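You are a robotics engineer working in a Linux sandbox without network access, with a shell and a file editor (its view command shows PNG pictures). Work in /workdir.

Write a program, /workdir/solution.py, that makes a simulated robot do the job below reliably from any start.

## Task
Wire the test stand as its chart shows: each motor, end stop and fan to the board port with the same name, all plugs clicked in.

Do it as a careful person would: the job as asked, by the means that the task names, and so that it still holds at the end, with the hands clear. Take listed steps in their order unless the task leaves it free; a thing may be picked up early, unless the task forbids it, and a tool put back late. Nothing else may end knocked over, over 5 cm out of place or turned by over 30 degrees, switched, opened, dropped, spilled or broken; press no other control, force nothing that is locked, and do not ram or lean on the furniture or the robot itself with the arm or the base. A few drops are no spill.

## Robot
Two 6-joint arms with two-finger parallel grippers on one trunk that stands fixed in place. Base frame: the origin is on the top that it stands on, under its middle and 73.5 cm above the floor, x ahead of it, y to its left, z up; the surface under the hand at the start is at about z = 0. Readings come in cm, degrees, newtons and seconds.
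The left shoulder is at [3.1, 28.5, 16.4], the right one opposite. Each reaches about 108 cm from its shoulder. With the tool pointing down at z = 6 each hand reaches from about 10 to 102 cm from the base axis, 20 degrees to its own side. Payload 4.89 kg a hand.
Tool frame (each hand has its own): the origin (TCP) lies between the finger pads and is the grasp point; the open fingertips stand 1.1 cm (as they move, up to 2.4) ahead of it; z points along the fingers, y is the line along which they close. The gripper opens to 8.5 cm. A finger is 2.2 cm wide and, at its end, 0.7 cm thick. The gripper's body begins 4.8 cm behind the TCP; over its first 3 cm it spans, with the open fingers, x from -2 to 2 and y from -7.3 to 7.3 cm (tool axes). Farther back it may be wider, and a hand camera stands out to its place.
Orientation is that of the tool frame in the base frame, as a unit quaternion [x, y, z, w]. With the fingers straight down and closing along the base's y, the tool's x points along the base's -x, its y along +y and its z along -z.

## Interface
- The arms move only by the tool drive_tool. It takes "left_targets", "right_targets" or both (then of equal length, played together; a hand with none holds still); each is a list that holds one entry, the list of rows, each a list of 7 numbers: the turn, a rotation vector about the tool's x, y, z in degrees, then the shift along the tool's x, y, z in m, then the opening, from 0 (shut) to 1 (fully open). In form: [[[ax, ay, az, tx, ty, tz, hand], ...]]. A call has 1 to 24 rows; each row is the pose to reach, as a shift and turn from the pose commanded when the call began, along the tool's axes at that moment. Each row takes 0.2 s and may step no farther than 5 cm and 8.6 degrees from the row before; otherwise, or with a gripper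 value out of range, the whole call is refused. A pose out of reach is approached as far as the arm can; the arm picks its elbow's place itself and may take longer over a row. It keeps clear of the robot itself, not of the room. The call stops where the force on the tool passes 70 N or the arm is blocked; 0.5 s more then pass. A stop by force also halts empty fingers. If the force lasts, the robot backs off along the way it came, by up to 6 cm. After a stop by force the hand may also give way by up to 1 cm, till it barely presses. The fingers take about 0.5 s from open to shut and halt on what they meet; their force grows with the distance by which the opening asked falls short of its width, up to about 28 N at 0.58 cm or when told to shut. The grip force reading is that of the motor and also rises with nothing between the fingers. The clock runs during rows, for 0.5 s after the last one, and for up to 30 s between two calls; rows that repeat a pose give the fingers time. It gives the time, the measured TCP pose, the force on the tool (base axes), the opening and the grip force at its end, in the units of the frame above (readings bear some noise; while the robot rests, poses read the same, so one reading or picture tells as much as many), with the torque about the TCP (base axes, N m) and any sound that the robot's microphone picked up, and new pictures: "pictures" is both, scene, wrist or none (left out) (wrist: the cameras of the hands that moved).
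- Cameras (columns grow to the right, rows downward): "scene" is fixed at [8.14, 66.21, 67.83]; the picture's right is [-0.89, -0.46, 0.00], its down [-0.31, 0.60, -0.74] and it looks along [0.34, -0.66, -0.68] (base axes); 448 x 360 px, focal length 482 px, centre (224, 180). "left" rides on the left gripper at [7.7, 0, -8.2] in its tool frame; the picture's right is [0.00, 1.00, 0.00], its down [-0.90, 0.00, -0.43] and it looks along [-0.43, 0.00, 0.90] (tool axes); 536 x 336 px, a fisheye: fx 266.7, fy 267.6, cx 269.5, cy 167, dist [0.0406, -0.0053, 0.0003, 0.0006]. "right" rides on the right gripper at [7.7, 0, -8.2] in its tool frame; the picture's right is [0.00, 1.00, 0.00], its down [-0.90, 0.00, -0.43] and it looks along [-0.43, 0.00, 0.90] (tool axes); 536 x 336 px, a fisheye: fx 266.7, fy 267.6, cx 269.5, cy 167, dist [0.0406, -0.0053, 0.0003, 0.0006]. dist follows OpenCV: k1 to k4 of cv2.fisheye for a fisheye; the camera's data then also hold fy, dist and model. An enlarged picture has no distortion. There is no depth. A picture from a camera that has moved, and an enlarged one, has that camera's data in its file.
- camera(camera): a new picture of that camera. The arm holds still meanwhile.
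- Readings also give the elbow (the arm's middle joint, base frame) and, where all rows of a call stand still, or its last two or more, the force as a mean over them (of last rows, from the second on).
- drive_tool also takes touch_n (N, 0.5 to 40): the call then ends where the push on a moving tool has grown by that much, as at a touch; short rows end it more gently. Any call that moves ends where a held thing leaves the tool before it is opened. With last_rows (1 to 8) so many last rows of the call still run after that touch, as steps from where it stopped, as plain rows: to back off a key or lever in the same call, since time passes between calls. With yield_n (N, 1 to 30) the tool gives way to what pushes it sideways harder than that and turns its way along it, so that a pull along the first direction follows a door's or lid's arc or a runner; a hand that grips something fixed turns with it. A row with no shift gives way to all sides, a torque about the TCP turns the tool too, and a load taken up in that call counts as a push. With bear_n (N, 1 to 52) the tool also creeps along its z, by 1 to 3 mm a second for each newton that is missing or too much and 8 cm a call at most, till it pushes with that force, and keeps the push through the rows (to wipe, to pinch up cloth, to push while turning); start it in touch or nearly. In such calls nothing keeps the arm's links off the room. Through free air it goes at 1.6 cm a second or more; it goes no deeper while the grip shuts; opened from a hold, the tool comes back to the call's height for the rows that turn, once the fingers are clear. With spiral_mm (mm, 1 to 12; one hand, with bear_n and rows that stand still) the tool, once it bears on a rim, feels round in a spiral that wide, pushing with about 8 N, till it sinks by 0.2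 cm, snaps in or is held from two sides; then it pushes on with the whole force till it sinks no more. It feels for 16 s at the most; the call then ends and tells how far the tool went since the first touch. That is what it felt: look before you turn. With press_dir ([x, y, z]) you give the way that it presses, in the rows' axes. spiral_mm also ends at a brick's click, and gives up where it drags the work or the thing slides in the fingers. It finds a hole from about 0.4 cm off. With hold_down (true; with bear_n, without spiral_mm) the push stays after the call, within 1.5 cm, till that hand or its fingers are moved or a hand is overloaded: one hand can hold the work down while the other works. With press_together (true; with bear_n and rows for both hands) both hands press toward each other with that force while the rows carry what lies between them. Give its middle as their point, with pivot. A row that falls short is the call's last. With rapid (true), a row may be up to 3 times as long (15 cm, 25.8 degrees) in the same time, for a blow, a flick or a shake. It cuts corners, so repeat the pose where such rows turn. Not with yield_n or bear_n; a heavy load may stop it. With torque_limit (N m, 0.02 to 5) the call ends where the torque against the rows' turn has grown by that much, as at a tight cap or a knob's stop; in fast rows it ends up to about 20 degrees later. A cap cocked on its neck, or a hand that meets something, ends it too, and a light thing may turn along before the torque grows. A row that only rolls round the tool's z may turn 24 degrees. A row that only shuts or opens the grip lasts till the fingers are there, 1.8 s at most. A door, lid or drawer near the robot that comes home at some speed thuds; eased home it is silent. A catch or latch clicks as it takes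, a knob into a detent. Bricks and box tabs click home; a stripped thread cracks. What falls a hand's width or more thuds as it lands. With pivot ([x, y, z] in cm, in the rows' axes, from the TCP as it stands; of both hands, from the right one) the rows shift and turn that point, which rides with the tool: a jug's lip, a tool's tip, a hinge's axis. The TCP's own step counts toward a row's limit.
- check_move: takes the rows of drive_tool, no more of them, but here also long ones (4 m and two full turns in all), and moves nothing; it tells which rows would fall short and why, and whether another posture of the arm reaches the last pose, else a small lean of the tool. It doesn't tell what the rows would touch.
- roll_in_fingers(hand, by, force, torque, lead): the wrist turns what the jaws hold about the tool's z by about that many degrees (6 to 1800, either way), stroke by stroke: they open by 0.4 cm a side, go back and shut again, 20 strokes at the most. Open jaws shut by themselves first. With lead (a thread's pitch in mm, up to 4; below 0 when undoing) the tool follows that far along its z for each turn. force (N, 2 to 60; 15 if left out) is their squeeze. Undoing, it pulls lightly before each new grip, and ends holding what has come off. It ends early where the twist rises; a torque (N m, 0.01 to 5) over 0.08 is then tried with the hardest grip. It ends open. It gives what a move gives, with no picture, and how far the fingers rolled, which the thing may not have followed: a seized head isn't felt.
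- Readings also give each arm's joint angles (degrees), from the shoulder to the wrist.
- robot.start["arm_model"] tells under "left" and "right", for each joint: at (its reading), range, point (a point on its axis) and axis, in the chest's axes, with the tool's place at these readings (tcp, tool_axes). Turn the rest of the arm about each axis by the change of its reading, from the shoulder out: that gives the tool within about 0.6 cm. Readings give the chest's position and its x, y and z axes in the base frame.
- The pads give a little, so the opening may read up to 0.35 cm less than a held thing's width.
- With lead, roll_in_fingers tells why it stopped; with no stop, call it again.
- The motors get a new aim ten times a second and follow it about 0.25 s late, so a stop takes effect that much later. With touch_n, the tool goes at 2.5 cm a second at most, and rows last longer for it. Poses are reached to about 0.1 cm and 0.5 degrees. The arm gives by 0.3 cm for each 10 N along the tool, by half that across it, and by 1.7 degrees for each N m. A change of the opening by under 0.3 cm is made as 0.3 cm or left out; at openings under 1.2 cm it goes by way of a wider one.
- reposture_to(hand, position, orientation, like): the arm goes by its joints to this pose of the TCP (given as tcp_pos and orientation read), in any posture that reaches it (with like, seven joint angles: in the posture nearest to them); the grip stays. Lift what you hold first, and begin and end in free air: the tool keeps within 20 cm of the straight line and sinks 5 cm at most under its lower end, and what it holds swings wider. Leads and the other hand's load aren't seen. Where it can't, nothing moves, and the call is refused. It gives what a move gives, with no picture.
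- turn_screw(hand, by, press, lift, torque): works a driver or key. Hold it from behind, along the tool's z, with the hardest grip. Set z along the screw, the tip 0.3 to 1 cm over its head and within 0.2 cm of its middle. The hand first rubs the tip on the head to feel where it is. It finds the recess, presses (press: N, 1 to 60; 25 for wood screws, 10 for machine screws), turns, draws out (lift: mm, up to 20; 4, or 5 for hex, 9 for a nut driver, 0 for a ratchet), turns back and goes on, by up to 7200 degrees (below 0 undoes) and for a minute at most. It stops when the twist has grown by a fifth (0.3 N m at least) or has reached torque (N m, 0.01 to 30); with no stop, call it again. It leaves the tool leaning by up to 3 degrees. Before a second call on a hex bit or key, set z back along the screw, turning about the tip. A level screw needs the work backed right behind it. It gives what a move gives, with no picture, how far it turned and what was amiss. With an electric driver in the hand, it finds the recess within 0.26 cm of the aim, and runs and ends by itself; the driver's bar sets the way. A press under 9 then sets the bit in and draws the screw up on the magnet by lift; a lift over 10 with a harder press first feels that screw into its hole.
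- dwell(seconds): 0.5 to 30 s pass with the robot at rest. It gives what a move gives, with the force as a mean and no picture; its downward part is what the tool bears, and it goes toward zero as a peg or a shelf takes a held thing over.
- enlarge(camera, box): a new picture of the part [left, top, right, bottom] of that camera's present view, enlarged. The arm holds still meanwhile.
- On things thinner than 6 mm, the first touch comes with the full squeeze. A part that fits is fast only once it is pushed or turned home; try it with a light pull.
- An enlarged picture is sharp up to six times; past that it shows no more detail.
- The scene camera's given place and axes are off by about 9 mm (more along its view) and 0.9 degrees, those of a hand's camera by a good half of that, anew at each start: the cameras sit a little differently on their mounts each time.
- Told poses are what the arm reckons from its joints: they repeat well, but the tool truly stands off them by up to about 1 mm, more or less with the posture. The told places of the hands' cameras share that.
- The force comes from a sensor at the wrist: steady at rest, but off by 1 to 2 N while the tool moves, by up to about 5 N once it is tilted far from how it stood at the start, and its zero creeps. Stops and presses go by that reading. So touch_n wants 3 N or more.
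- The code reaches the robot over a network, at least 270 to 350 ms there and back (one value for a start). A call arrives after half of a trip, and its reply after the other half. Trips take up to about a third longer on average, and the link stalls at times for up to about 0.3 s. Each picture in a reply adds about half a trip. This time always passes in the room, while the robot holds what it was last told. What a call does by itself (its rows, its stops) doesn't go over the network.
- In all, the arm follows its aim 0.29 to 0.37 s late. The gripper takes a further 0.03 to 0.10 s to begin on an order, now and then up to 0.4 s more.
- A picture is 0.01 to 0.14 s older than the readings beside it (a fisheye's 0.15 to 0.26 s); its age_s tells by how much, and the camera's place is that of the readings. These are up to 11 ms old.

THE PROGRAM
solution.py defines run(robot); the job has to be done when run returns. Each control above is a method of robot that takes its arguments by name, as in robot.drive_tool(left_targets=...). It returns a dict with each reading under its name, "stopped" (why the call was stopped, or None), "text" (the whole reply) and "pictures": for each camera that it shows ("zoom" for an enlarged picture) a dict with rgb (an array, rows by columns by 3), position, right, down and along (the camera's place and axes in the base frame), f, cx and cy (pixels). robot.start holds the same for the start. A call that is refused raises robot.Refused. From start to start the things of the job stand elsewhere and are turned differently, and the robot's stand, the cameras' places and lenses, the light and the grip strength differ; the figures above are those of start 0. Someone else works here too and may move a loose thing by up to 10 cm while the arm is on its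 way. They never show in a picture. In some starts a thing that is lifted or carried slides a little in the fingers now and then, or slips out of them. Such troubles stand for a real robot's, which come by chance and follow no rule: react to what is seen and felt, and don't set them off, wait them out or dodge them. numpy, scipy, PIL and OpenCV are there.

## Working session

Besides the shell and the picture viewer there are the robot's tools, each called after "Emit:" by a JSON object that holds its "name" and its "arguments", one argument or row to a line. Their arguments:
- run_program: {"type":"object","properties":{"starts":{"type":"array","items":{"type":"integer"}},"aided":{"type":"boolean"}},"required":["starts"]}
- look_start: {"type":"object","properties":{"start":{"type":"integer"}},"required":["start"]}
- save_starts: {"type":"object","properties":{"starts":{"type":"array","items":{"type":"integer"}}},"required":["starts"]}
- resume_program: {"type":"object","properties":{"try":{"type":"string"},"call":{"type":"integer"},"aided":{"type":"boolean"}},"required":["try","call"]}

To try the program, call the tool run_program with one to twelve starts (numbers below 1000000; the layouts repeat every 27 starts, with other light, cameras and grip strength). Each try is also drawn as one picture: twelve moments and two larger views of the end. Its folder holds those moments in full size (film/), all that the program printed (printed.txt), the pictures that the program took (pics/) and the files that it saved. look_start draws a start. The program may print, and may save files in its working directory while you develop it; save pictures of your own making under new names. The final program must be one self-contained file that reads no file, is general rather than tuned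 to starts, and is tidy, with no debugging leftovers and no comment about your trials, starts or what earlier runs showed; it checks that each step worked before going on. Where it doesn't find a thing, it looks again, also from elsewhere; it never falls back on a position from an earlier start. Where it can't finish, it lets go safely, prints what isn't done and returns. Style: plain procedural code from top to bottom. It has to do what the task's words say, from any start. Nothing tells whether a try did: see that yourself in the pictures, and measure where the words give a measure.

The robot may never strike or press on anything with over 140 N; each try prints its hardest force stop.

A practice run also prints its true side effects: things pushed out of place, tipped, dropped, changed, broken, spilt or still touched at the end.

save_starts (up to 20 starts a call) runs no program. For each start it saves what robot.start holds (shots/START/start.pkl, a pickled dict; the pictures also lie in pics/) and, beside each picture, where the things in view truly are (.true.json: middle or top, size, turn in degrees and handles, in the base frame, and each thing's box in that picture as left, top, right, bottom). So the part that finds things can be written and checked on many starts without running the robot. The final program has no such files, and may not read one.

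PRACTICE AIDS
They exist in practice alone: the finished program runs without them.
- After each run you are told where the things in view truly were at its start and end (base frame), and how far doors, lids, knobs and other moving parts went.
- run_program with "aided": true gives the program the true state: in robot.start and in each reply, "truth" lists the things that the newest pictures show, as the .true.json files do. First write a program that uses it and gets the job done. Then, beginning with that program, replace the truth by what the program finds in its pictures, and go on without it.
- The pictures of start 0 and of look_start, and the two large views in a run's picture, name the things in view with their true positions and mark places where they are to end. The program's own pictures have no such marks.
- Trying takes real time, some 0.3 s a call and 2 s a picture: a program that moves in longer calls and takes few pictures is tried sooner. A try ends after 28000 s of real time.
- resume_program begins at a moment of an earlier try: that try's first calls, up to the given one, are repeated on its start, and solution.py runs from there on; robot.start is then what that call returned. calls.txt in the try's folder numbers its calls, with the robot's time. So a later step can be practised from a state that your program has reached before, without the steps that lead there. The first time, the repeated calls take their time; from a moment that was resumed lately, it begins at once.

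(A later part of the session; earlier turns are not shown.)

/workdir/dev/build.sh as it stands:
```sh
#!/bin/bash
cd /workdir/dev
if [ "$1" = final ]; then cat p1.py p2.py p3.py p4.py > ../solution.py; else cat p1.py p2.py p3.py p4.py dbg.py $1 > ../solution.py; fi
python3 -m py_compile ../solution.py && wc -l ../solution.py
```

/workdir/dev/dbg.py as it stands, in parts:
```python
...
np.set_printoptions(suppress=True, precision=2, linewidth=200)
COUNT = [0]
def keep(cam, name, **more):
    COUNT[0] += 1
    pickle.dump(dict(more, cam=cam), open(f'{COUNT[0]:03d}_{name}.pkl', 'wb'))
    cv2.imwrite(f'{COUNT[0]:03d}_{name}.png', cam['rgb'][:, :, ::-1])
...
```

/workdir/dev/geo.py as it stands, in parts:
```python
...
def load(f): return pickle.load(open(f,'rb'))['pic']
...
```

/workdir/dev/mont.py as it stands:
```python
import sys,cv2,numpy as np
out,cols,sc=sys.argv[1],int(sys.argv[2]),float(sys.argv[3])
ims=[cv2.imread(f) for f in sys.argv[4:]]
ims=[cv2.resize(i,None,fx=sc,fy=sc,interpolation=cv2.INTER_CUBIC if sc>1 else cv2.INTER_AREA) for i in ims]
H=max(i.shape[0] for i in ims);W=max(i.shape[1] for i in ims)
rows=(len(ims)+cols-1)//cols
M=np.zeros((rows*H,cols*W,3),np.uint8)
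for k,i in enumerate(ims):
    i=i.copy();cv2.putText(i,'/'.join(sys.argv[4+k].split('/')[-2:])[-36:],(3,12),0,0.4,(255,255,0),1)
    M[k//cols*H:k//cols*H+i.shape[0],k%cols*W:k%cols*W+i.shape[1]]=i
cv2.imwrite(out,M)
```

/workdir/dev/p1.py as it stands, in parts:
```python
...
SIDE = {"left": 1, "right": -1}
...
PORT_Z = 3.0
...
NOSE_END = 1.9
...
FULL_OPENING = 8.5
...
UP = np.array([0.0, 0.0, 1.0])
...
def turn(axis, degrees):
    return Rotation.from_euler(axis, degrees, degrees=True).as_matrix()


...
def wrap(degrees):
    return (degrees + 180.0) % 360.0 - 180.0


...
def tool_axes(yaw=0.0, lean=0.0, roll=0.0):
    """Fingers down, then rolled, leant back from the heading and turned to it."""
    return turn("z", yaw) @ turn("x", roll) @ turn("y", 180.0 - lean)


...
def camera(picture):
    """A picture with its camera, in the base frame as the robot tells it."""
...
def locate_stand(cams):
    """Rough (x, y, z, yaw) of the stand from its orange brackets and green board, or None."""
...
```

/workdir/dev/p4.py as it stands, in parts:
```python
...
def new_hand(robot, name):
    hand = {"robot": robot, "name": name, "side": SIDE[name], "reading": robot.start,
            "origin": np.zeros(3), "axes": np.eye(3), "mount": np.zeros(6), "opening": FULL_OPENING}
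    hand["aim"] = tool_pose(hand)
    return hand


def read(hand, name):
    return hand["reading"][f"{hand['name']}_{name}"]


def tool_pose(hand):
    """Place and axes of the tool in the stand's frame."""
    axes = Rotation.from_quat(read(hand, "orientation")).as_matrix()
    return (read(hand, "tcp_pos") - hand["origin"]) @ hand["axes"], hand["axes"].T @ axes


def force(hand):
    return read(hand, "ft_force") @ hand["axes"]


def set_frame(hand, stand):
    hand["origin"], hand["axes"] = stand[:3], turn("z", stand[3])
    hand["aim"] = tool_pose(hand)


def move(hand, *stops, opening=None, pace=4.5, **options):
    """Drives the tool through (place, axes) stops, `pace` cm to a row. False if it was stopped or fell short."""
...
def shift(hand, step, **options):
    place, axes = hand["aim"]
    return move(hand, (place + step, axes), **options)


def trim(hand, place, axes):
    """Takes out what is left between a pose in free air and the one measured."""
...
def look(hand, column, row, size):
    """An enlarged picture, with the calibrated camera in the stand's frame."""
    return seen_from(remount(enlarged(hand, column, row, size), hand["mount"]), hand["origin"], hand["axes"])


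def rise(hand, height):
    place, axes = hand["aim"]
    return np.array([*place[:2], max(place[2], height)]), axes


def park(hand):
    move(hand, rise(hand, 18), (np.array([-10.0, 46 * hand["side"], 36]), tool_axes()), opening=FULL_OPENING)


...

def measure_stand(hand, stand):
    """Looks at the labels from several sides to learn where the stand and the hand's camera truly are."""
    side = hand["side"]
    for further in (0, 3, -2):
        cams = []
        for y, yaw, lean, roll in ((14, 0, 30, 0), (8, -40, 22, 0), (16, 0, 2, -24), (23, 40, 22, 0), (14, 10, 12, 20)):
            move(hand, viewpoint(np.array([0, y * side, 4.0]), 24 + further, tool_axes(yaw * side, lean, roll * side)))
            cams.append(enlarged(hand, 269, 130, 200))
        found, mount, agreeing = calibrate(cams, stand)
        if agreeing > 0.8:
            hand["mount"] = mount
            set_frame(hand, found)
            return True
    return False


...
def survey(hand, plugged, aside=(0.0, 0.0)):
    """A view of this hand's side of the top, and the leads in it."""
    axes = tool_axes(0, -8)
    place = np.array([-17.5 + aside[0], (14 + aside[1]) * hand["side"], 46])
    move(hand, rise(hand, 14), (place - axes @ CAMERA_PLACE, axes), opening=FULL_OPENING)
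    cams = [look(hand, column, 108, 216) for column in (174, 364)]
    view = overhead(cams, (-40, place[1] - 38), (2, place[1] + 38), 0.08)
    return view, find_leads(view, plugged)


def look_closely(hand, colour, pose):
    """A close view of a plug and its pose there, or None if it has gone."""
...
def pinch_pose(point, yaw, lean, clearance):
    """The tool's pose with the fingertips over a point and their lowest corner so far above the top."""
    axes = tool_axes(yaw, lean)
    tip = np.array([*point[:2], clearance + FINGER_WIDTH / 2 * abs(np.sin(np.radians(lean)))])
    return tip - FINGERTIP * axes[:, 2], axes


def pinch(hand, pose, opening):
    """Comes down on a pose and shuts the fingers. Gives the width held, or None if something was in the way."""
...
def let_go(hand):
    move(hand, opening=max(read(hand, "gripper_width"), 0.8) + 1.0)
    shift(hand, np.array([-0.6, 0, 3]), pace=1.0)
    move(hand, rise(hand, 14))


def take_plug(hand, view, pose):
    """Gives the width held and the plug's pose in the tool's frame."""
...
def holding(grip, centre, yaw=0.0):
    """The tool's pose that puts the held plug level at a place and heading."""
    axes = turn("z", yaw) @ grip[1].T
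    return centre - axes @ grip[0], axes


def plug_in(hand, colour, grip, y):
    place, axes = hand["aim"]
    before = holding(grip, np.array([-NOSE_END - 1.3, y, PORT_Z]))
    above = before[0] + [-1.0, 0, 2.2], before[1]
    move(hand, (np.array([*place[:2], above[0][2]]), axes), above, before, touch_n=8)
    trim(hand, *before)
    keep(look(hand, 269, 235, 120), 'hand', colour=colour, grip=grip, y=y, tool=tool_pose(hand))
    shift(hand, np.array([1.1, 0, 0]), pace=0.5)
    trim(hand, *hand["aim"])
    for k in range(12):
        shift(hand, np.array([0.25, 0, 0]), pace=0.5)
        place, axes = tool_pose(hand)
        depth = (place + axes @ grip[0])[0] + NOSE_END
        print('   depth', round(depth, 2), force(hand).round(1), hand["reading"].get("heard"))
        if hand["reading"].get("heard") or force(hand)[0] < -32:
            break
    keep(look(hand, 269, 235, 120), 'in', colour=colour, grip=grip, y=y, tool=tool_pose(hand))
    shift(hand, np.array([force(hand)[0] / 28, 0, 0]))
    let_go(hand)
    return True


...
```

```bash
cd /workdir/runs/012_start0 && python3 - <<'E'
import re
L=open('texts.txt').read().strip('\n').split('\n')
k=0
for cfg in ((0,14),(45,14),(-45,14),(0,0),(0,-20)):
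    print(cfg); print('   ',' '.join(f'{y:3d}' for y in range(-42,43,6)))
    for x in (10,14,18,22,26,30,34):
        s=''
        for y in range(-42,43,6):
            t=L[k];k+=1
            c='.' if 'every row' in t else 'B' if "robot's body" in t else 'O' if 'other arm' in t else 'S' if 'itself' in t else '?'
            s+='  '+c+('a' if 'another posture' in t else ' ')
        print(x,' ',s)
print(set(re.sub(r'[-\d.]+','',t)[:110] for t in L))
E
python3 - <<'E'
import pickle
s=pickle.load(open('/workdir/shots/0/start.pkl','rb'))
print(s['arm_model'])
E
```

```text
(0, 14)
    -42 -36 -30 -24 -18 -12  -6   0   6  12  18  24  30  36  42
10     B   B   B   Ba  B   .   .   B   .   O   O   O   O   O   O 
14     B   B   B   Ba  B   .   .   B   .   Oa  O   O   O   O   O 
18     B   B   B   Ba  B   .   .   .   .   .   O   O   O   O   O 
22     B   B   B   Ba  B   .   .   .   .   .   O   O   O   O   O 
26     B   B   B   Ba  .   .   .   .   .   .   .   O   O   O   O 
30     Ba  Ba  Ba  B   .   .   .   .   .   .   .   Oa  O   O   O 
34     Ba  Ba  B   .   .   .   .   .   .   .   .   .   Oa  O   O 
(45, 14)
    -42 -36 -30 -24 -18 -12  -6   0   6  12  18  24  30  36  42
10     B   B   B   B   B   B   .   .   B   .   O   O   O   O   O 
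14     B   B   B   B   Ba  B   .   .   .   .   Oa  O   O   O   O 
18     B   B   B   B   Ba  .   .   .   .   .   Oa  O   O   O   O 
22     B   B   B   Ba  Ba  .   .   .   .   .   Oa  O   O   O   O 
26     B   B   B   Ba  B   .   .   .   .   .   .   O   O   O   O 
30     Ba  Ba  Ba  B   .   .   .   .   .   .   .   .   Oa  O   O 
34     B   B   B   .   .   .   .   .   .   .   .   .   .   .   Oa
(-45, 14)
    -42 -36 -30 -24 -18 -12  -6   0   6  12  18  24  30  36  42
10     B   B   B   B   .   .   B   .   Oa  O   O   O   O   O   O 
14     B   B   B   B   .   .   .   .   .   O   O   O   O   O   O 
18     B   B   B   B   .   .   .   .   .   Oa  O   O   O   O   O 
22     B   B   Ba  B   .   .   .   .   .   Oa  O   O   O   O   O 
26     B   Ba  B   .   .   .   .   .   .   .   O   O   O   O   O 
30     Ba  Ba  B   .   .   .   .   .   .   .   Oa  O   .   O   O 
34     B   B   .   .   .   .   .   .   .   .   .   .   .   Oa  Oa
(0, 0)
    -42 -36 -30 -24 -18 -12  -6   0   6  12  18  24  30  36  42
10     B   B   B   B   B   .   .   B   .   .   O   O   O   O   O 
14     B   B   B   B   .   .   .   .   .   .   O   O   O   O   O 
18     B   B   B   B   .   .   .   .   .   .   Oa  O   O   O   O 
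22     B   B   B   B   .   .   .   .   .   .   .   O   O   O   O 
26     Ba  B   B   .   .   .   .   .   .   .   .   O   O   O   O 
30     B   B   .   .   .   .   .   .   .   .   .   .   O   O   Oa
34     .   .   .   .   .   .   .   .   .   .   .   .   .   Oa  Oa
(0, -20)
    -42 -36 -30 -24 -18 -12  -6   0   6  12  18  24  30  36  42
10     B   B   B   B   .   .   .   .   .   .   O   O   O   O   O 
14     B   B   B   B   .   .   .   .   .   .   Oa  O   O   O   O 
18     B   B   B   .   .   .   .   .   .   .   Oa  O   O   O   O 
22     .   .   .   .   .   .   .   .   .   .   .   O   O   O   Oa
26     .   .   .   .   .   .   .   .   .   .   .   .   O   O   Oa
30     .   .   .   .   .   .   .   .   .   .   .   .   .   .   Oa
34     .   .   .   .   .   .   .   .   .   .   .   .   .   .   ?a
{'      every row is in reach', '      right hand would fall short: row ,  (row : joint  at its end ( is at the shoulder); short by  cm and  de', "      right hand would fall short: row ,  (row : the arm would meet the robot's body; short by  cm and  degree", '      right hand would fall short: row ,  (row : the arm would meet the other arm; short by  cm and  degrees; ', "      right hand would fall short: row  (row : the arm would meet the robot's body; short by  cm and  degrees;", '      right hand would fall short: row  (row : the arm would meet the other arm; short by  cm and  degrees; no', '      right hand would fall short: row  (row : the arm would meet the other arm; short by  cm and  degrees; an'}
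{'left': {'at': [12.1, 2.62, 0.0, 83.08, 85.65, 90.1, 12.18], 'range': [[-170.0, 170.0], [-95.0, 112.0], [0.0, 0.0], [2.0, 164.0], [-66.0, 273.0], [-170.0, 170.0], [-175.0, 175.0]], 'point': [[6.0, 42.0, 0.0], [3.11, 28.51, 0.0], [3.11, 28.51, 0.0], [7.75, 40.91, 42.46], [45.97, 32.71, 45.4], [43.31, 20.3, 45.4], [53.08, 18.22, 35.39]], 'axis': [[0.0, 0.0, -1.0], [0.2096, 0.9778, 0.0], [0.0, 0.0, 0.0], [0.2096, 0.9778, 0.0], [-0.2096, -0.9778, 0.0], [0.9778, -0.2096, -0.001], [0.0006, -0.0019, 1.0]], 'slides': [False, False, False, False, False, False, False], 'tcp': [53.08, 18.25, 21.18], 'tool_axes': [[-1.0, -0.0014, 0.0006], [-0.0014, 1.0, 0.0019], [-0.0006, 0.0019, -1.0]]}, 'right': {'at': [8.25, 5.86, 0.0, 88.68, 94.49, 89.99, 8.27], 'range': [[-170.0, 170.0], [-95.0, 112.0], [0.0, 0.0], [2.0, 164.0], [-66.0, 273.0], [-170.0, 170.0], [-175.0, 175.0]], 'point': [[6.0, -42.0, 0.0], [4.02, -28.34, 0.0], [4.02, -28.34, 0.0], [10.2, -40.68, 42.28], [48.87, -35.08, 39.18], [47.05, -22.51, 39.18], [56.93, -21.08, 29.17]], 'axis': [[0.0, 0.0, 1.0], [-0.1434, 0.9897, 0.0], [0.0, 0.0, 0.0], [-0.1434, 0.9897, 0.0], [0.1434, -0.9897, 0.0], [-0.9897, -0.1434, 0.0008], [-0.0008, 0.0001, -1.0]], 'slides': [False, False, False, False, False, False, False], 'tcp': [56.92, -21.07, 14.97], 'tool_axes': [[-1.0, 0.0005, 0.0008], [0.0005, 1.0, 0.0001], [-0.0008, 0.0001, -1.0]]}}
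```

View /workdir/runs/011_start5/film.png

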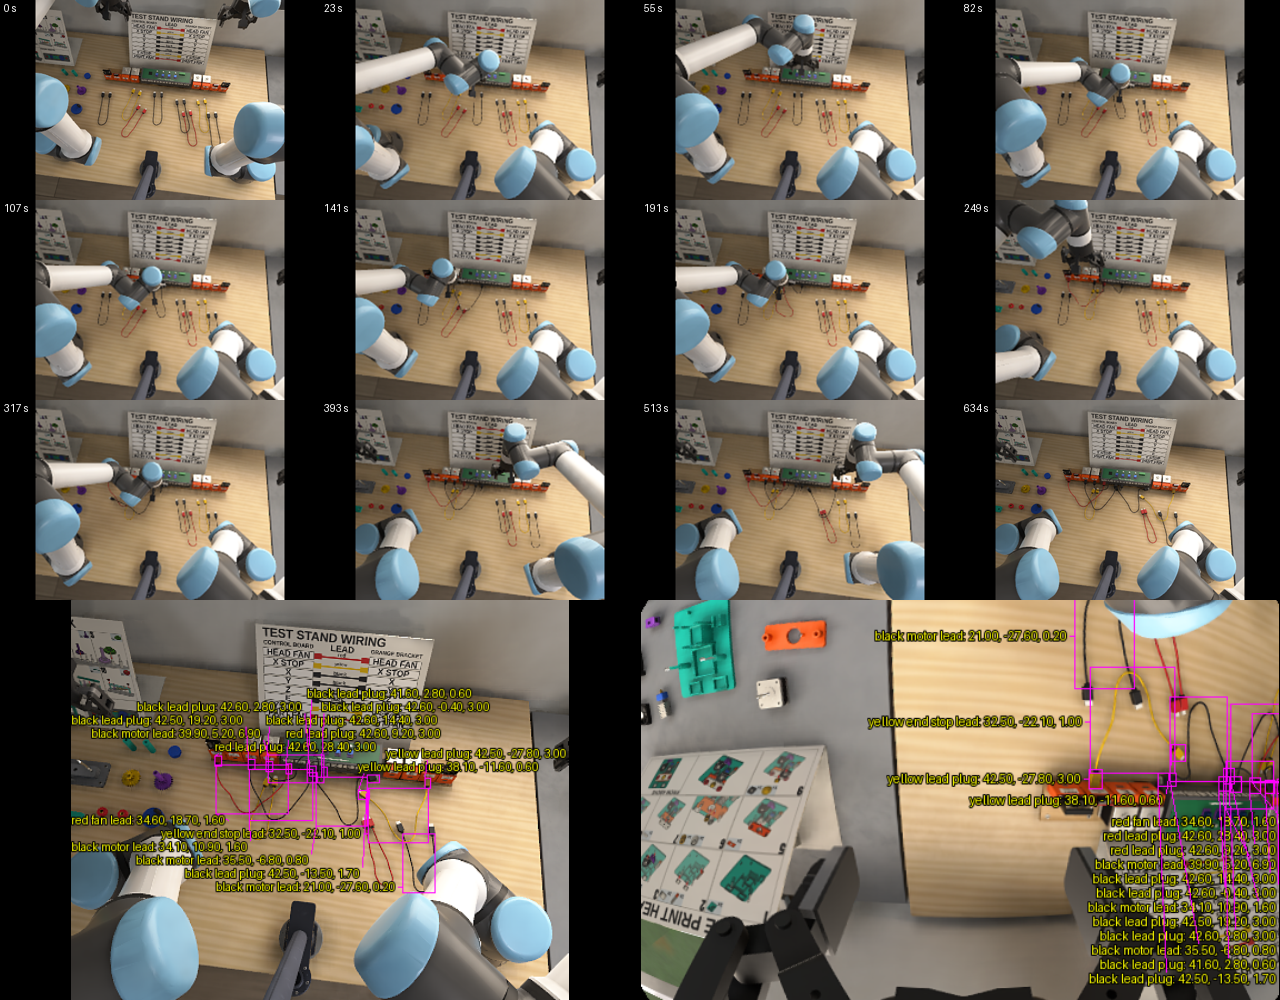

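```bash
cd /workdir/dev && cat > x1.py <<'E'
def run(robot):
    hands = [new_hand(robot, name) for name in SIDE]
    L,R=hands
    f=open('log.txt','w')
    def chk(hand,stops):
        s,sa=hand['aim']
        rows=[[*Rotation.from_matrix(sa.T@a).as_rotvec(degrees=True),*((p-s)@sa/100),0.3] for p,a in stops]
        return robot.check_move(**{hand['name']+'_targets':[np.array(rows).tolist()]})
    def arc(h,t,r=35,z=45):
        s=h['side']
        return np.array([6,42*s,z])+turn('z',t*s)@[r,-13*s,0],tool_axes(t*s)
    for k,h in enumerate(hands):
        s=h['side']
        move(h,arc(h,0),arc(h,30))
        move(h,(arc(h,30)[0],tool_axes(110*s,55)))
        keep(camera(robot.camera(camera=h['name'])['pictures'][h['name']]),'room')
        move(h,arc(h,30))
    move(R,arc(R,0),(np.array([33,10,25.]),tool_axes()))
    last=30
    for t in (30,60,90,120,150):
        move(L,*[arc(L,u) for u in range(last,t+1,15)]); last=t
        print('park',t,tool_pose(L)[0],read(L,'joint angles'),file=f)
        print('   ',' | '.join(3*[' '.join(f'{y:2d}' for y in range(22,51,4))]),file=f)
        for x in (18,22,25,28,31,35):
            s=''
            for yaw in (0,40,-40):
                for y in range(22,51,4):
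                    p,a=pinch_pose(np.array([x,y]),yaw,14,0.14)
                    tx=chk(R,[(p+12*UP,a),(p,a)])['text']
                    s+='  '+('.' if 'every row' in tx else 'B' if "robot's body" in tx else 'O' if 'other arm' in tx else '?')
                s+=' |'
            print(x,s,file=f,flush=True)
E
./build.sh x1.py
```

```text
755 ../solution.py
```

Emit:
{"name": "run_program", "arguments": {
  "starts": [0]
}}

```text
start 0: the program ran to its end; ended at 268 s after 738 calls; force stops 0; side effects: none; picture: runs/013_start0/film.png
truly, at the start (base frame, cm): red fan lead middle [21.6, 14.7, 0.4]; red lead plug middle [30.6, 10.9, 0.6], turned -123.0 degrees; red lead plug middle [28.2, 8.0, 0.6], turned -124.0 degrees; yellow end stop lead middle [22.9, -19.2, 0.2]; yellow lead plug middle [32.8, -19.9, 0.6], turned -99.0 degrees; yellow lead plug middle [31.2, -23.0, 0.6], turned -101.0 degrees; black motor lead middle [25.6, 2.9, 0.2]; black lead plug middle [35.1, 4.3, 0.6], turned -93.0 degrees; black lead plug middle [34.9, 0.5, 0.6], turned -93.0 degrees; black motor lead middle [17.9, 25.9, 0.2]; black lead plug middle [27.4, 27.6, 0.6], turned -91.0 degrees; black lead plug middle [27.3, 23.8, 0.6], turned -91.0 degrees; black motor lead middle [29.6, -13.3, 0.4]; black lead plug middle [38.6, -11.1, 0.6], turned -84.0 degrees; black lead plug middle [39.0, -14.9, 0.6], turned -84.0 degrees; black motor lead middle [23.1, -27.8, 0.2]
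truly, at the end (base frame, cm): red fan lead middle [21.6, 14.7, 0.4]; red lead plug middle [30.6, 10.9, 0.6], turned -123.0 degrees; red lead plug middle [28.2, 8.0, 0.6], turned -124.0 degrees; yellow end stop lead middle [22.9, -19.2, 0.2]; yellow lead plug middle [32.8, -19.9, 0.6], turned -99.0 degrees; yellow lead plug middle [31.2, -23.0, 0.6], turned -101.0 degrees; black motor lead middle [25.6, 2.9, 0.2]; black lead plug middle [35.1, 4.3, 0.6], turned -93.0 degrees; black lead plug middle [34.9, 0.5, 0.6], turned -93.0 degrees; black motor lead middle [17.9, 25.9, 0.2]; black lead plug middle [27.4, 27.6, 0.6], turned -91.0 degrees; black lead plug middle [27.3, 23.8, 0.6], turned -91.0 degrees; black motor lead middle [29.6, -13.3, 0.4]; black lead plug middle [38.6, -11.1, 0.6], turned -84.0 degrees; black lead plug middle [39.0, -14.9, 0.6], turned -84.0 degrees; black motor lead middle [23.1, -27.8, 0.2]
```

```bash
cd /workdir && cat runs/013_start0/log.txt; python3 dev/mont.py v/a.png 3 1 runs/013_start0/00?_room.png shots/{3,9,12,22}/pics/000_scene.png
```

```text
park 30 [42.86 48.24 45.04] [-30.8, -17.0, 0.0, 88.9, 71.9, 89.8, -0.7]
    22 26 30 34 38 42 46 50 | 22 26 30 34 38 42 46 50 | 22 26 30 34 38 42 46 50
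18   O  O  O  O  O  O  O  O |  O  O  O  O  O  O  O  O |  O  O  O  O  O  O  O  O |
22   O  O  O  O  O  O  O  O |  O  O  O  O  O  O  O  O |  O  O  O  O  O  O  O  B |
25   O  O  O  O  O  O  O  B |  O  O  O  O  O  O  O  B |  O  O  O  O  O  O  B  B |
28   O  O  O  O  O  O  B  B |  .  O  O  O  O  O  O  B |  O  O  O  O  O  B  B  B |
31   .  O  O  O  O  O  B  B |  .  .  .  O  O  O  O  B |  O  O  .  O  O  ?  ?  ? |
35   .  .  .  .  .  .  ?  ? |  .  .  .  .  .  .  .  ? |  .  .  .  .  .  ?  ?  ? |
park 60 [34.77 65.79 45.02] [-60.8, -17.0, 0.0, 88.9, 71.9, 89.7, -0.9]
    22 26 30 34 38 42 46 50 | 22 26 30 34 38 42 46 50 | 22 26 30 34 38 42 46 50
18   O  O  O  O  O  O  O  O |  O  O  O  O  O  O  O  O |  O  O  O  O  O  O  O  O |
22   O  O  O  O  O  O  O  O |  O  O  O  O  O  O  O  O |  O  O  O  O  O  O  O  O |
25   O  O  O  O  O  O  O  O |  O  O  O  O  O  O  O  O |  O  O  O  O  O  O  O  O |
28   O  O  O  O  O  O  O  O |  .  O  O  O  O  O  O  O |  O  O  O  O  O  O  O  O |
31   .  O  O  O  O  O  O  O |  .  O  O  O  O  O  O  O |  O  O  O  O  O  O  O  O |
35   .  O  O  O  O  O  O  O |  .  .  .  .  O  O  O  O |  .  O  O  O  O  ?  ?  ? |
park 90 [19.03 77.   45.  ] [-90.6, -16.8, 0.0, 88.7, 71.7, 90.0, -0.7]
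    22 26 30 34 38 42 46 50 | 22 26 30 34 38 42 46 50 | 22 26 30 34 38 42 46 50
18   .  O  O  O  O  O  O  O |  .  .  O  O  O  O  O  O |  .  O  O  O  O  O  O  O |
22   .  O  O  O  O  O  O  O |  .  .  O  O  O  O  O  O |  O  O  O  O  O  O  O  O |
25   .  O  O  O  O  O  O  O |  .  .  O  O  O  O  O  O |  O  O  O  O  O  O  O  O |
28   .  O  O  O  O  O  O  O |  .  .  O  O  O  O  O  O |  O  O  O  O  O  O  O  O |
31   .  .  O  O  O  O  O  O |  .  .  O  O  O  O  O  O |  .  O  O  O  O  O  O  O |
35   .  .  .  O  O  O  O  O |  .  .  .  O  O  O  O  O |  .  O  O  O  O  O  O  O |
park 120 [-0.2  78.81 45.08] [-120.5, -16.9, 0.0, 88.7, 71.7, 90.2, -0.6]
    22 26 30 34 38 42 46 50 | 22 26 30 34 38 42 46 50 | 22 26 30 34 38 42 46 50
18   .  .  .  O  O  O  O  O |  .  .  B  O  O  O  O  O |  .  O  O  O  O  O  O  O |
22   .  .  .  O  O  O  O  O |  .  .  .  .  O  O  O  O |  .  .  O  O  O  O  O  O |
25   .  .  .  O  O  O  O  O |  .  .  .  .  O  O  O  O |  .  .  O  O  O  O  O  O |
28   .  .  .  .  O  O  O  O |  .  .  .  .  O  O  O  O |  .  .  O  O  O  O  O  O |
31   .  .  .  .  O  O  O  O |  .  .  .  .  O  O  O  O |  .  .  .  O  O  O  O  O |
35   .  .  .  .  O  O  O  O |  .  .  .  .  .  .  O  O |  .  .  .  O  O  O  O  O |
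park 150 [-17.77  70.76  45.03] [-150.5, -17.0, 0.0, 88.9, 71.9, 90.1, -0.8]
    22 26 30 34 38 42 46 50 | 22 26 30 34 38 42 46 50 | 22 26 30 34 38 42 46 50
18   .  .  .  O  O  O  O  O |  .  .  B  O  O  O  O  O |  .  O  O  O  O  O  O  O |
22   .  .  .  O  O  O  O  O |  .  .  .  .  O  O  O  O |  .  .  O  O  O  O  O  O |
25   .  .  .  .  O  O  O  O |  .  .  .  .  .  .  O  O |  .  .  .  O  O  O  O  O |
28   .  .  .  .  .  .  O  O |  .  .  .  .  .  .  O  O |  .  .  .  .  O  O  O  O |
31   .  .  .  .  .  .  O  O |  .  .  .  .  .  .  .  O |  .  .  .  .  .  O  O  ? |
35   .  .  .  .  .  .  ?  ? |  .  .  .  .  .  .  .  ? |  .  .  .  .  .  ?  ?  ? |
```

View /workdir/v/a.png

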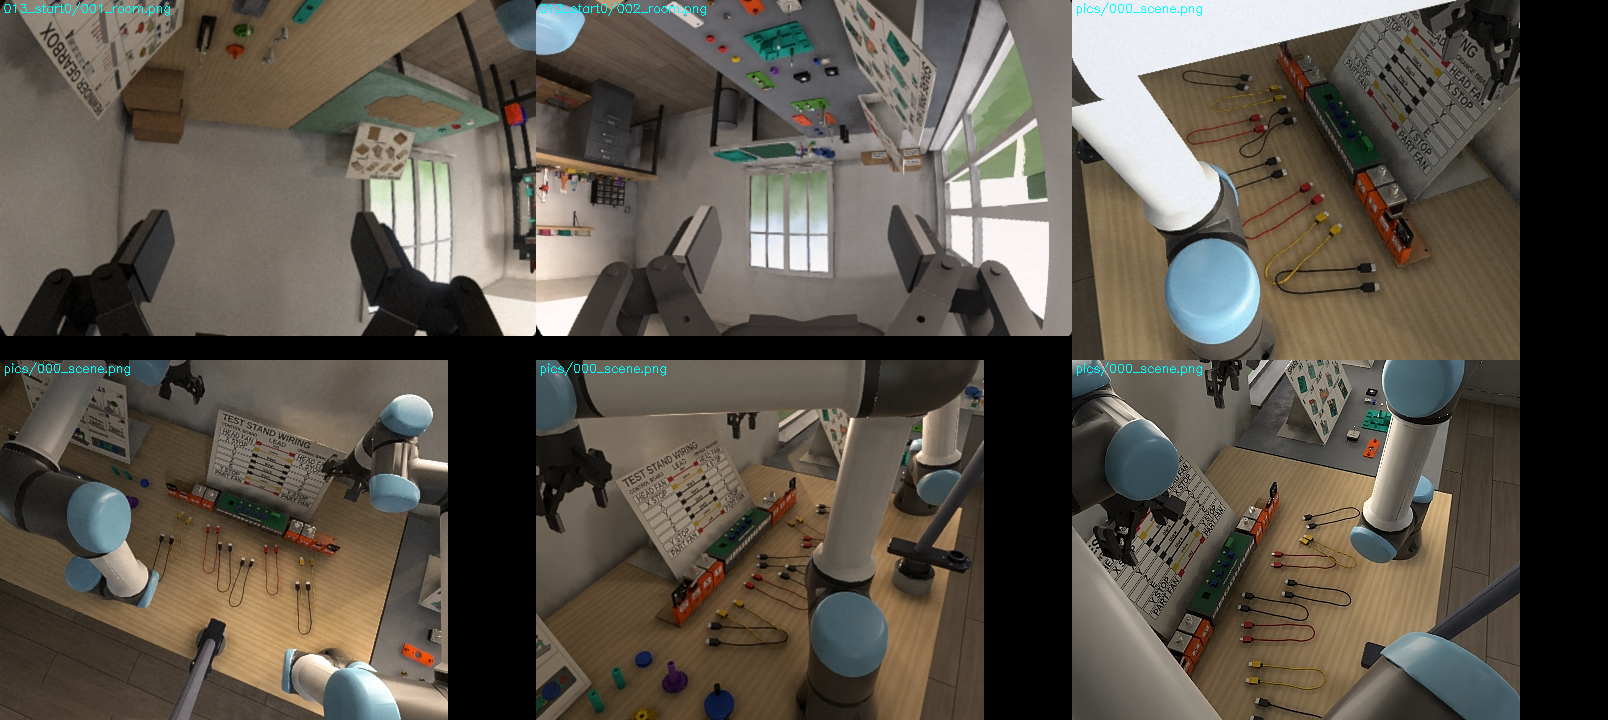

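```bash
cd /workdir
ls shots/0 shots/0/pics; python3 - <<'E'
import json,glob
j=json.load(open('/workdir/shots/3/pics/000_scene.true.json'))
print(str(j)[:700])
E
```

```text
shots/0:
pics
start.pkl

shots/0/pics:
000_left.json
000_left.png
000_left.true.json
000_right.json
000_right.png
000_right.true.json
000_scene.json
000_scene.png
000_scene.true.json
{'time_s': 0.0, 'things': [{'name': 'red fan lead', 'centre': [16.8, 5.4, 0.2], 'corners': [[10.2, 4.4, 0.2], [24.6, 3.0, 0.6], [24.8, 6.8, 0.6], [10.3, 7.2, 0.2]], 'top_z': 0.6, 'box': [115, 119, 182, 145]}, {'name': 'red lead plug', 'centre': [26.4, 6.7, 0.6], 'size': [1.4, 1.2, 3.3], 'yaw': -94.0, 'tilt': 90, 'foot_top_z': [0.0, 1.2], 'box': [177, 114, 191, 122]}, {'name': 'red lead plug', 'centre': [26.1, 2.9, 0.6], 'size': [1.4, 1.2, 3.3], 'yaw': -94.0, 'tilt': 90, 'foot_top_z': [0.0, 1.2], 'box': [181, 124, 196, 133]}, {'name': 'yellow end stop lead', 'centre': [21.7, -30.6, 0.3], 'corners': [[15.5, -32.0, 0.2], [16.6, -34.6, 0.2], [29.6, -29.2, 0.6], [28.2, -25.5, 0.6]], 'top_z': 0.6,
```

```bash
cd /workdir && python3 - <<'E'
import json,glob,numpy as np
for s in range(27):
    T={}
    for c in ('scene','left','right'):
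        for t in json.load(open(f'shots/{s}/pics/000_{c}.true.json'))['things']: T[(t['name'],tuple(t['centre']))]=t
    L=sorted([t for t in T.values() if t['name']=='black motor lead'],key=lambda t:t['centre'][1])
    f=lambda t:[tuple(int(round(v)) for v in c[:2]) for c in sorted(t['corners'],key=lambda c:-c[0])[:2]]
    odd=[(t['centre'][2],t['tilt']) for t in T.values() if 'plug' in t['name'] and (t['centre'][2]!=0.6 or t['tilt']!=90)]
    print(s,len(L),'R',f(L[0]),'L',f(L[-1]),odd)
E
```

```text
0 4 R [(31, -28), (30, -32)] L [(26, 28), (26, 24)] []
1 4 R [(21, -26), (21, -22)] L [(36, 29), (36, 33)] []
2 4 R [(32, -32), (32, -35)] L [(32, 25), (31, 29)] [(0.6, 88)]
3 4 R [(31, -37), (30, -41)] L [(27, 23), (25, 20)] []
4 4 R [(35, -28), (34, -30)] L [(31, 29), (29, 32)] []
5 4 R [(29, -30), (28, -26)] L [(33, 27), (33, 30)] []
6 4 R [(34, -33), (33, -29)] L [(29, 26), (28, 22)] [(0.6, 88)]
7 4 R [(25, -26), (25, -23)] L [(29, 32), (28, 36)] [(0.6, 88)]
8 4 R [(37, -36), (35, -33)] L [(33, 32), (32, 28)] [(0.6, 88)]
9 4 R [(28, -26), (27, -22)] L [(26, 27), (25, 31)] []
10 4 R [(29, -31), (29, -35)] L [(33, 26), (32, 29)] []
11 4 R [(27, -29), (26, -32)] L [(33, 28), (32, 32)] []
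12 4 R [(33, -26), (32, -22)] L [(35, 36), (33, 40)] []
13 4 R [(32, -36), (31, -33)] L [(38, 22), (38, 26)] [(0.6, 89)]
14 4 R [(31, -32), (31, -36)] L [(30, 28), (29, 25)] []
15 4 R [(33, -32), (33, -36)] L [(33, 27), (32, 24)] []
16 4 R [(32, -31), (31, -28)] L [(27, 24), (26, 27)] [(0.6, 87)]
17 4 R [(20, -23), (20, -27)] L [(24, 31), (23, 34)] []
18 4 R [(26, -32), (26, -28)] L [(37, 29), (36, 33)] []
19 4 R [(38, -40), (37, -36)] L [(35, 27), (33, 23)] []
20 4 R [(32, -36), (32, -32)] L [(27, 27), (27, 23)] [(0.6, 87), (0.7, 88)]
21 4 R [(38, -32), (37, -28)] L [(34, 24), (32, 27)] []
22 4 R [(32, -43), (30, -40)] L [(24, 14), (24, 18)] [(0.6, 89)]
23 4 R [(33, -43), (33, -39)] L [(38, 21), (36, 17)] []
24 4 R [(31, -29), (30, -33)] L [(33, 32), (32, 28)] [(0.6, 88), (0.6, 88)]
25 4 R [(34, -35), (32, -31)] L [(28, 26), (28, 23)] [(0.6, 88), (0.6, 89)]
26 4 R [(31, -33), (30, -29)] L [(35, 28), (33, 24)] [(0.6, 87)]
```

```bash
cd /workdir/dev
python3 - <<'E'
s=open('p4.py').read()
a=s.index('def park'); b=s.index('def measure_stand')
s=s[:a]+'''def swung(hand, degrees):
    """A high pose with the arm swung outwards about its base."""
    side = hand["side"]
    base = np.array([*hand["robot"].start["arm_model"][hand["name"]]["point"][0][:2], 45.0])
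    place = base + turn("z", side * degrees) @ [36, -13 * side, 0]
    return (place - hand["origin"]) @ hand["axes"], hand["axes"].T @ tool_axes(side * degrees)


def park(hand):
    if not hand["parked"]:
        move(hand, rise(hand, 30), *[swung(hand, degrees) for degrees in range(0, 161, 20)], opening=FULL_OPENING)
        hand["parked"] = True


def unpark(hand):
    if hand["parked"]:
        move(hand, *[swung(hand, degrees) for degrees in range(140, -1, -20)])
        hand["parked"] = False


def in_reach(hand, *stops):
    start, start_axes = hand["aim"]
    rows = [[*Rotation.from_matrix(start_axes.T @ axes).as_rotvec(degrees=True), *((place - start) @ start_axes / 100), 0.3]
            for place, axes in stops]
    return "every row is in reach" in hand["robot"].check_move(**{hand["name"] + "_targets": [np.array(rows).tolist()]})["text"]


# ---------------------------------------------------------------- getting to know the stand

def find_stand(hand):
    """Rough pose of the stand in the base frame, or None."""
    for x, lean in ((35, -5), (31, 5), (40, -5)):
        cams = []
        for y in (14, -14):
            move(hand, rise(hand, 38), (np.array([x, y * hand["side"], 38.0]), tool_axes(0, lean)))
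            cams.append(camera(hand["robot"].camera(camera=hand["name"])["pictures"][hand["name"]]))
        stand = locate_stand(cams)
        if stand is not None:
            return stand
    return None


'''+s[b:]
s=s.replace('"opening": FULL_OPENING}','"opening": FULL_OPENING,\n            "parked": False}')
s=s.replace('''    side = hand["side"]
    for further''','''    side = -hand["side"]
    for further''')
s=s.replace('(14 + aside[1]) * hand["side"]','-(14 + aside[1]) * hand["side"]')
s=s[:s.index('def plug_in')]
open('p4.py','w').write(s)
s=open('dbg.py').read()
s=s.replace("COUNT = [0]","COUNT = [0]\nLOG = open('log.txt', 'w')\nimport builtins\ndef print(*a): builtins.print(*a, file=LOG, flush=True)")
open('dbg.py','w').write(s)
E
cat > x2.py <<'E'
def plug_in(hand, colour, grip, y):
    place, axes = hand["aim"]
    before = holding(grip, np.array([-NOSE_END - 1.3, y, PORT_Z]))
    centre = place + axes @ grip[0]
    x = min(centre[0], -9)
    up = np.array([*place[:2], before[0][2] + 1.6]), axes
    move(hand, up, holding(grip, np.array([x, y, 4.6])), holding(grip, np.array([-5, y, 4.2])), before, touch_n=8)
    trim(hand, *before)
    keep(look(hand, 269, 235, 120), 'hand', colour=colour, grip=grip, y=y, tool=tool_pose(hand))
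    shift(hand, np.array([1.1, 0, 0]), pace=0.5)
    trim(hand, *hand["aim"])
    log = []
    for k in range(12):
        shift(hand, np.array([0.25, 0, 0]), pace=0.5)
        place, axes = tool_pose(hand)
        depth = (place + axes @ grip[0])[0] + NOSE_END
        log.append(f'{depth:.2f}:{-force(hand)[0]:.0f}')
        if hand["reading"].get("heard") or force(hand)[0] < -32:
            break
    print('   ', *log, hand["reading"].get("heard"))
    keep(look(hand, 269, 235, 120), 'in', colour=colour, grip=grip, y=y, tool=tool_pose(hand))
    shift(hand, np.array([force(hand)[0] / 28, 0, 0]))
    let_go(hand)
    return True

def loose(l): return all(isinstance(e, np.ndarray) for e in l["ends"])

def truth(hand, colour):
    r = hand['robot'].camera(camera='scene')
    return [(np.round((np.array(t['centre']) - hand['origin']), 1).tolist(), t['yaw'] + 90, t['tilt']) for t in r.get('truth', []) if t['name'] == colour + ' lead plug'], r

def relay(hand, lead, target, log=False):
    path = lead['path']; k = len(path) // 2
    mid = (lead['ends'][0][:2] + lead['ends'][1][:2]) / 2
    head = np.degrees(np.arctan2(*(mid - path[k, :2])[::-1]))
    t = path[k + 2] - path[k - 2]; yaw = np.degrees(np.arctan2(t[1], t[0]))
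    span = np.linalg.norm(mid - path[k, :2])
    for y in sorted((wrap(yaw), wrap(yaw + 180)), key=lambda a: a * hand['side']):
        g = pinch_pose(path[k], y, 0, 0.04); e = pinch_pose(np.array(target) - [span, 0], y - head, 0, 0.2)
        if in_reach(hand, (g[0] + 12 * UP, g[1]), g, (g[0] + 20 * UP, g[1]), (e[0] + [10, 0, 20], e[1]), e): break
    else:
        print('no reach', path[k], target); return
    move(hand, rise(hand, 14), (g[0] + 12 * UP, g[1]))
    w = pinch(hand, g, 2.2); print('cord', w, tool_pose(hand)[0], g[0])
    for z in (4, 8, 12, 16, 20):
        move(hand, (g[0] + [0, 0, z], g[1]), pace=2)
        if log:
            tr, r = truth(hand, lead['colour']); print('   lift', z, tr, force(hand))
            if z in (12, 20): keep(camera(r['pictures']['scene']), 'scene')
    move(hand, (e[0] + [10, 0, 20], e[1]), pace=2)
    move(hand, (e[0] + [10, 0, 13], e[1]), (e[0] + [3, 0, 5], e[1]), e, pace=1.5)
    let_go(hand)

def run(robot):
    hands = [new_hand(robot, name) for name in SIDE]
    park(hands[0])
    hand = hands[1]
    stand = find_stand(hand); set_frame(hand, stand); measure_stand(hand, stand)
    plugged = set(); side = 1
    def own(leads, colour): return sorted([l for l in leads if l["colour"] == colour and loose(l)], key=lambda l: -side * (l["ends"][0][1] + l["ends"][1][1]))
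    for colour, y in (('red', 12), ('yellow', 20)):
        view, leads = survey(hand, plugged)
        relay(hand, own(leads, colour)[0], (-18.5, y), colour == 'red')
    for colour, ports in (("black", (16.4, 1.6)), ("black", (4.8, 21.2)), ("yellow", (8.0, 25.8)), ("red", (11.2, 30.4))):
        if colour != 'black':
            view, leads = survey(hand, plugged)
            relay(hand, own(leads, colour)[0], (-11, ports[1] + 1))
        for k, y in enumerate(ports):
            view, leads = survey(hand, plugged)
            if k == 0:
                a, b = own(leads, colour)[1 if y == 16.4 else 0]["ends"]
                if (turn("z", -(a[2] + b[2]) / 2)[:2, :2] @ (a - b)[:2])[1] * side > 0:
                    a, b = b, a
                pose = b if y == 16.4 else a
            else:
                l = [l for l in leads if any(isinstance(e, float) and e == ports[0] for e in l["ends"])][0]
                pose = [e for e in l["ends"] if not isinstance(e, float)][0]
                if pose is None or abs(pose[2]) > 130 or pose[0] > -2.7:
                    print('skip', pose); break
            close = look_closely(hand, colour, pose)
            if close is None:
                print('gone'); break
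            width, grip = take_plug(hand, *close)
            print(hand["name"], colour, y, pose.round(2), close[1].round(2), width, grip[0].round(2), hand["reading"]["clock"])
            if width is None or not 1.3 < width < 1.5:
                let_go(hand); break
            plug_in(hand, colour, grip, y)
            plugged.add(y)
    survey(hand, plugged)
E
./build.sh x2.py
```

```text
770 ../solution.py
```

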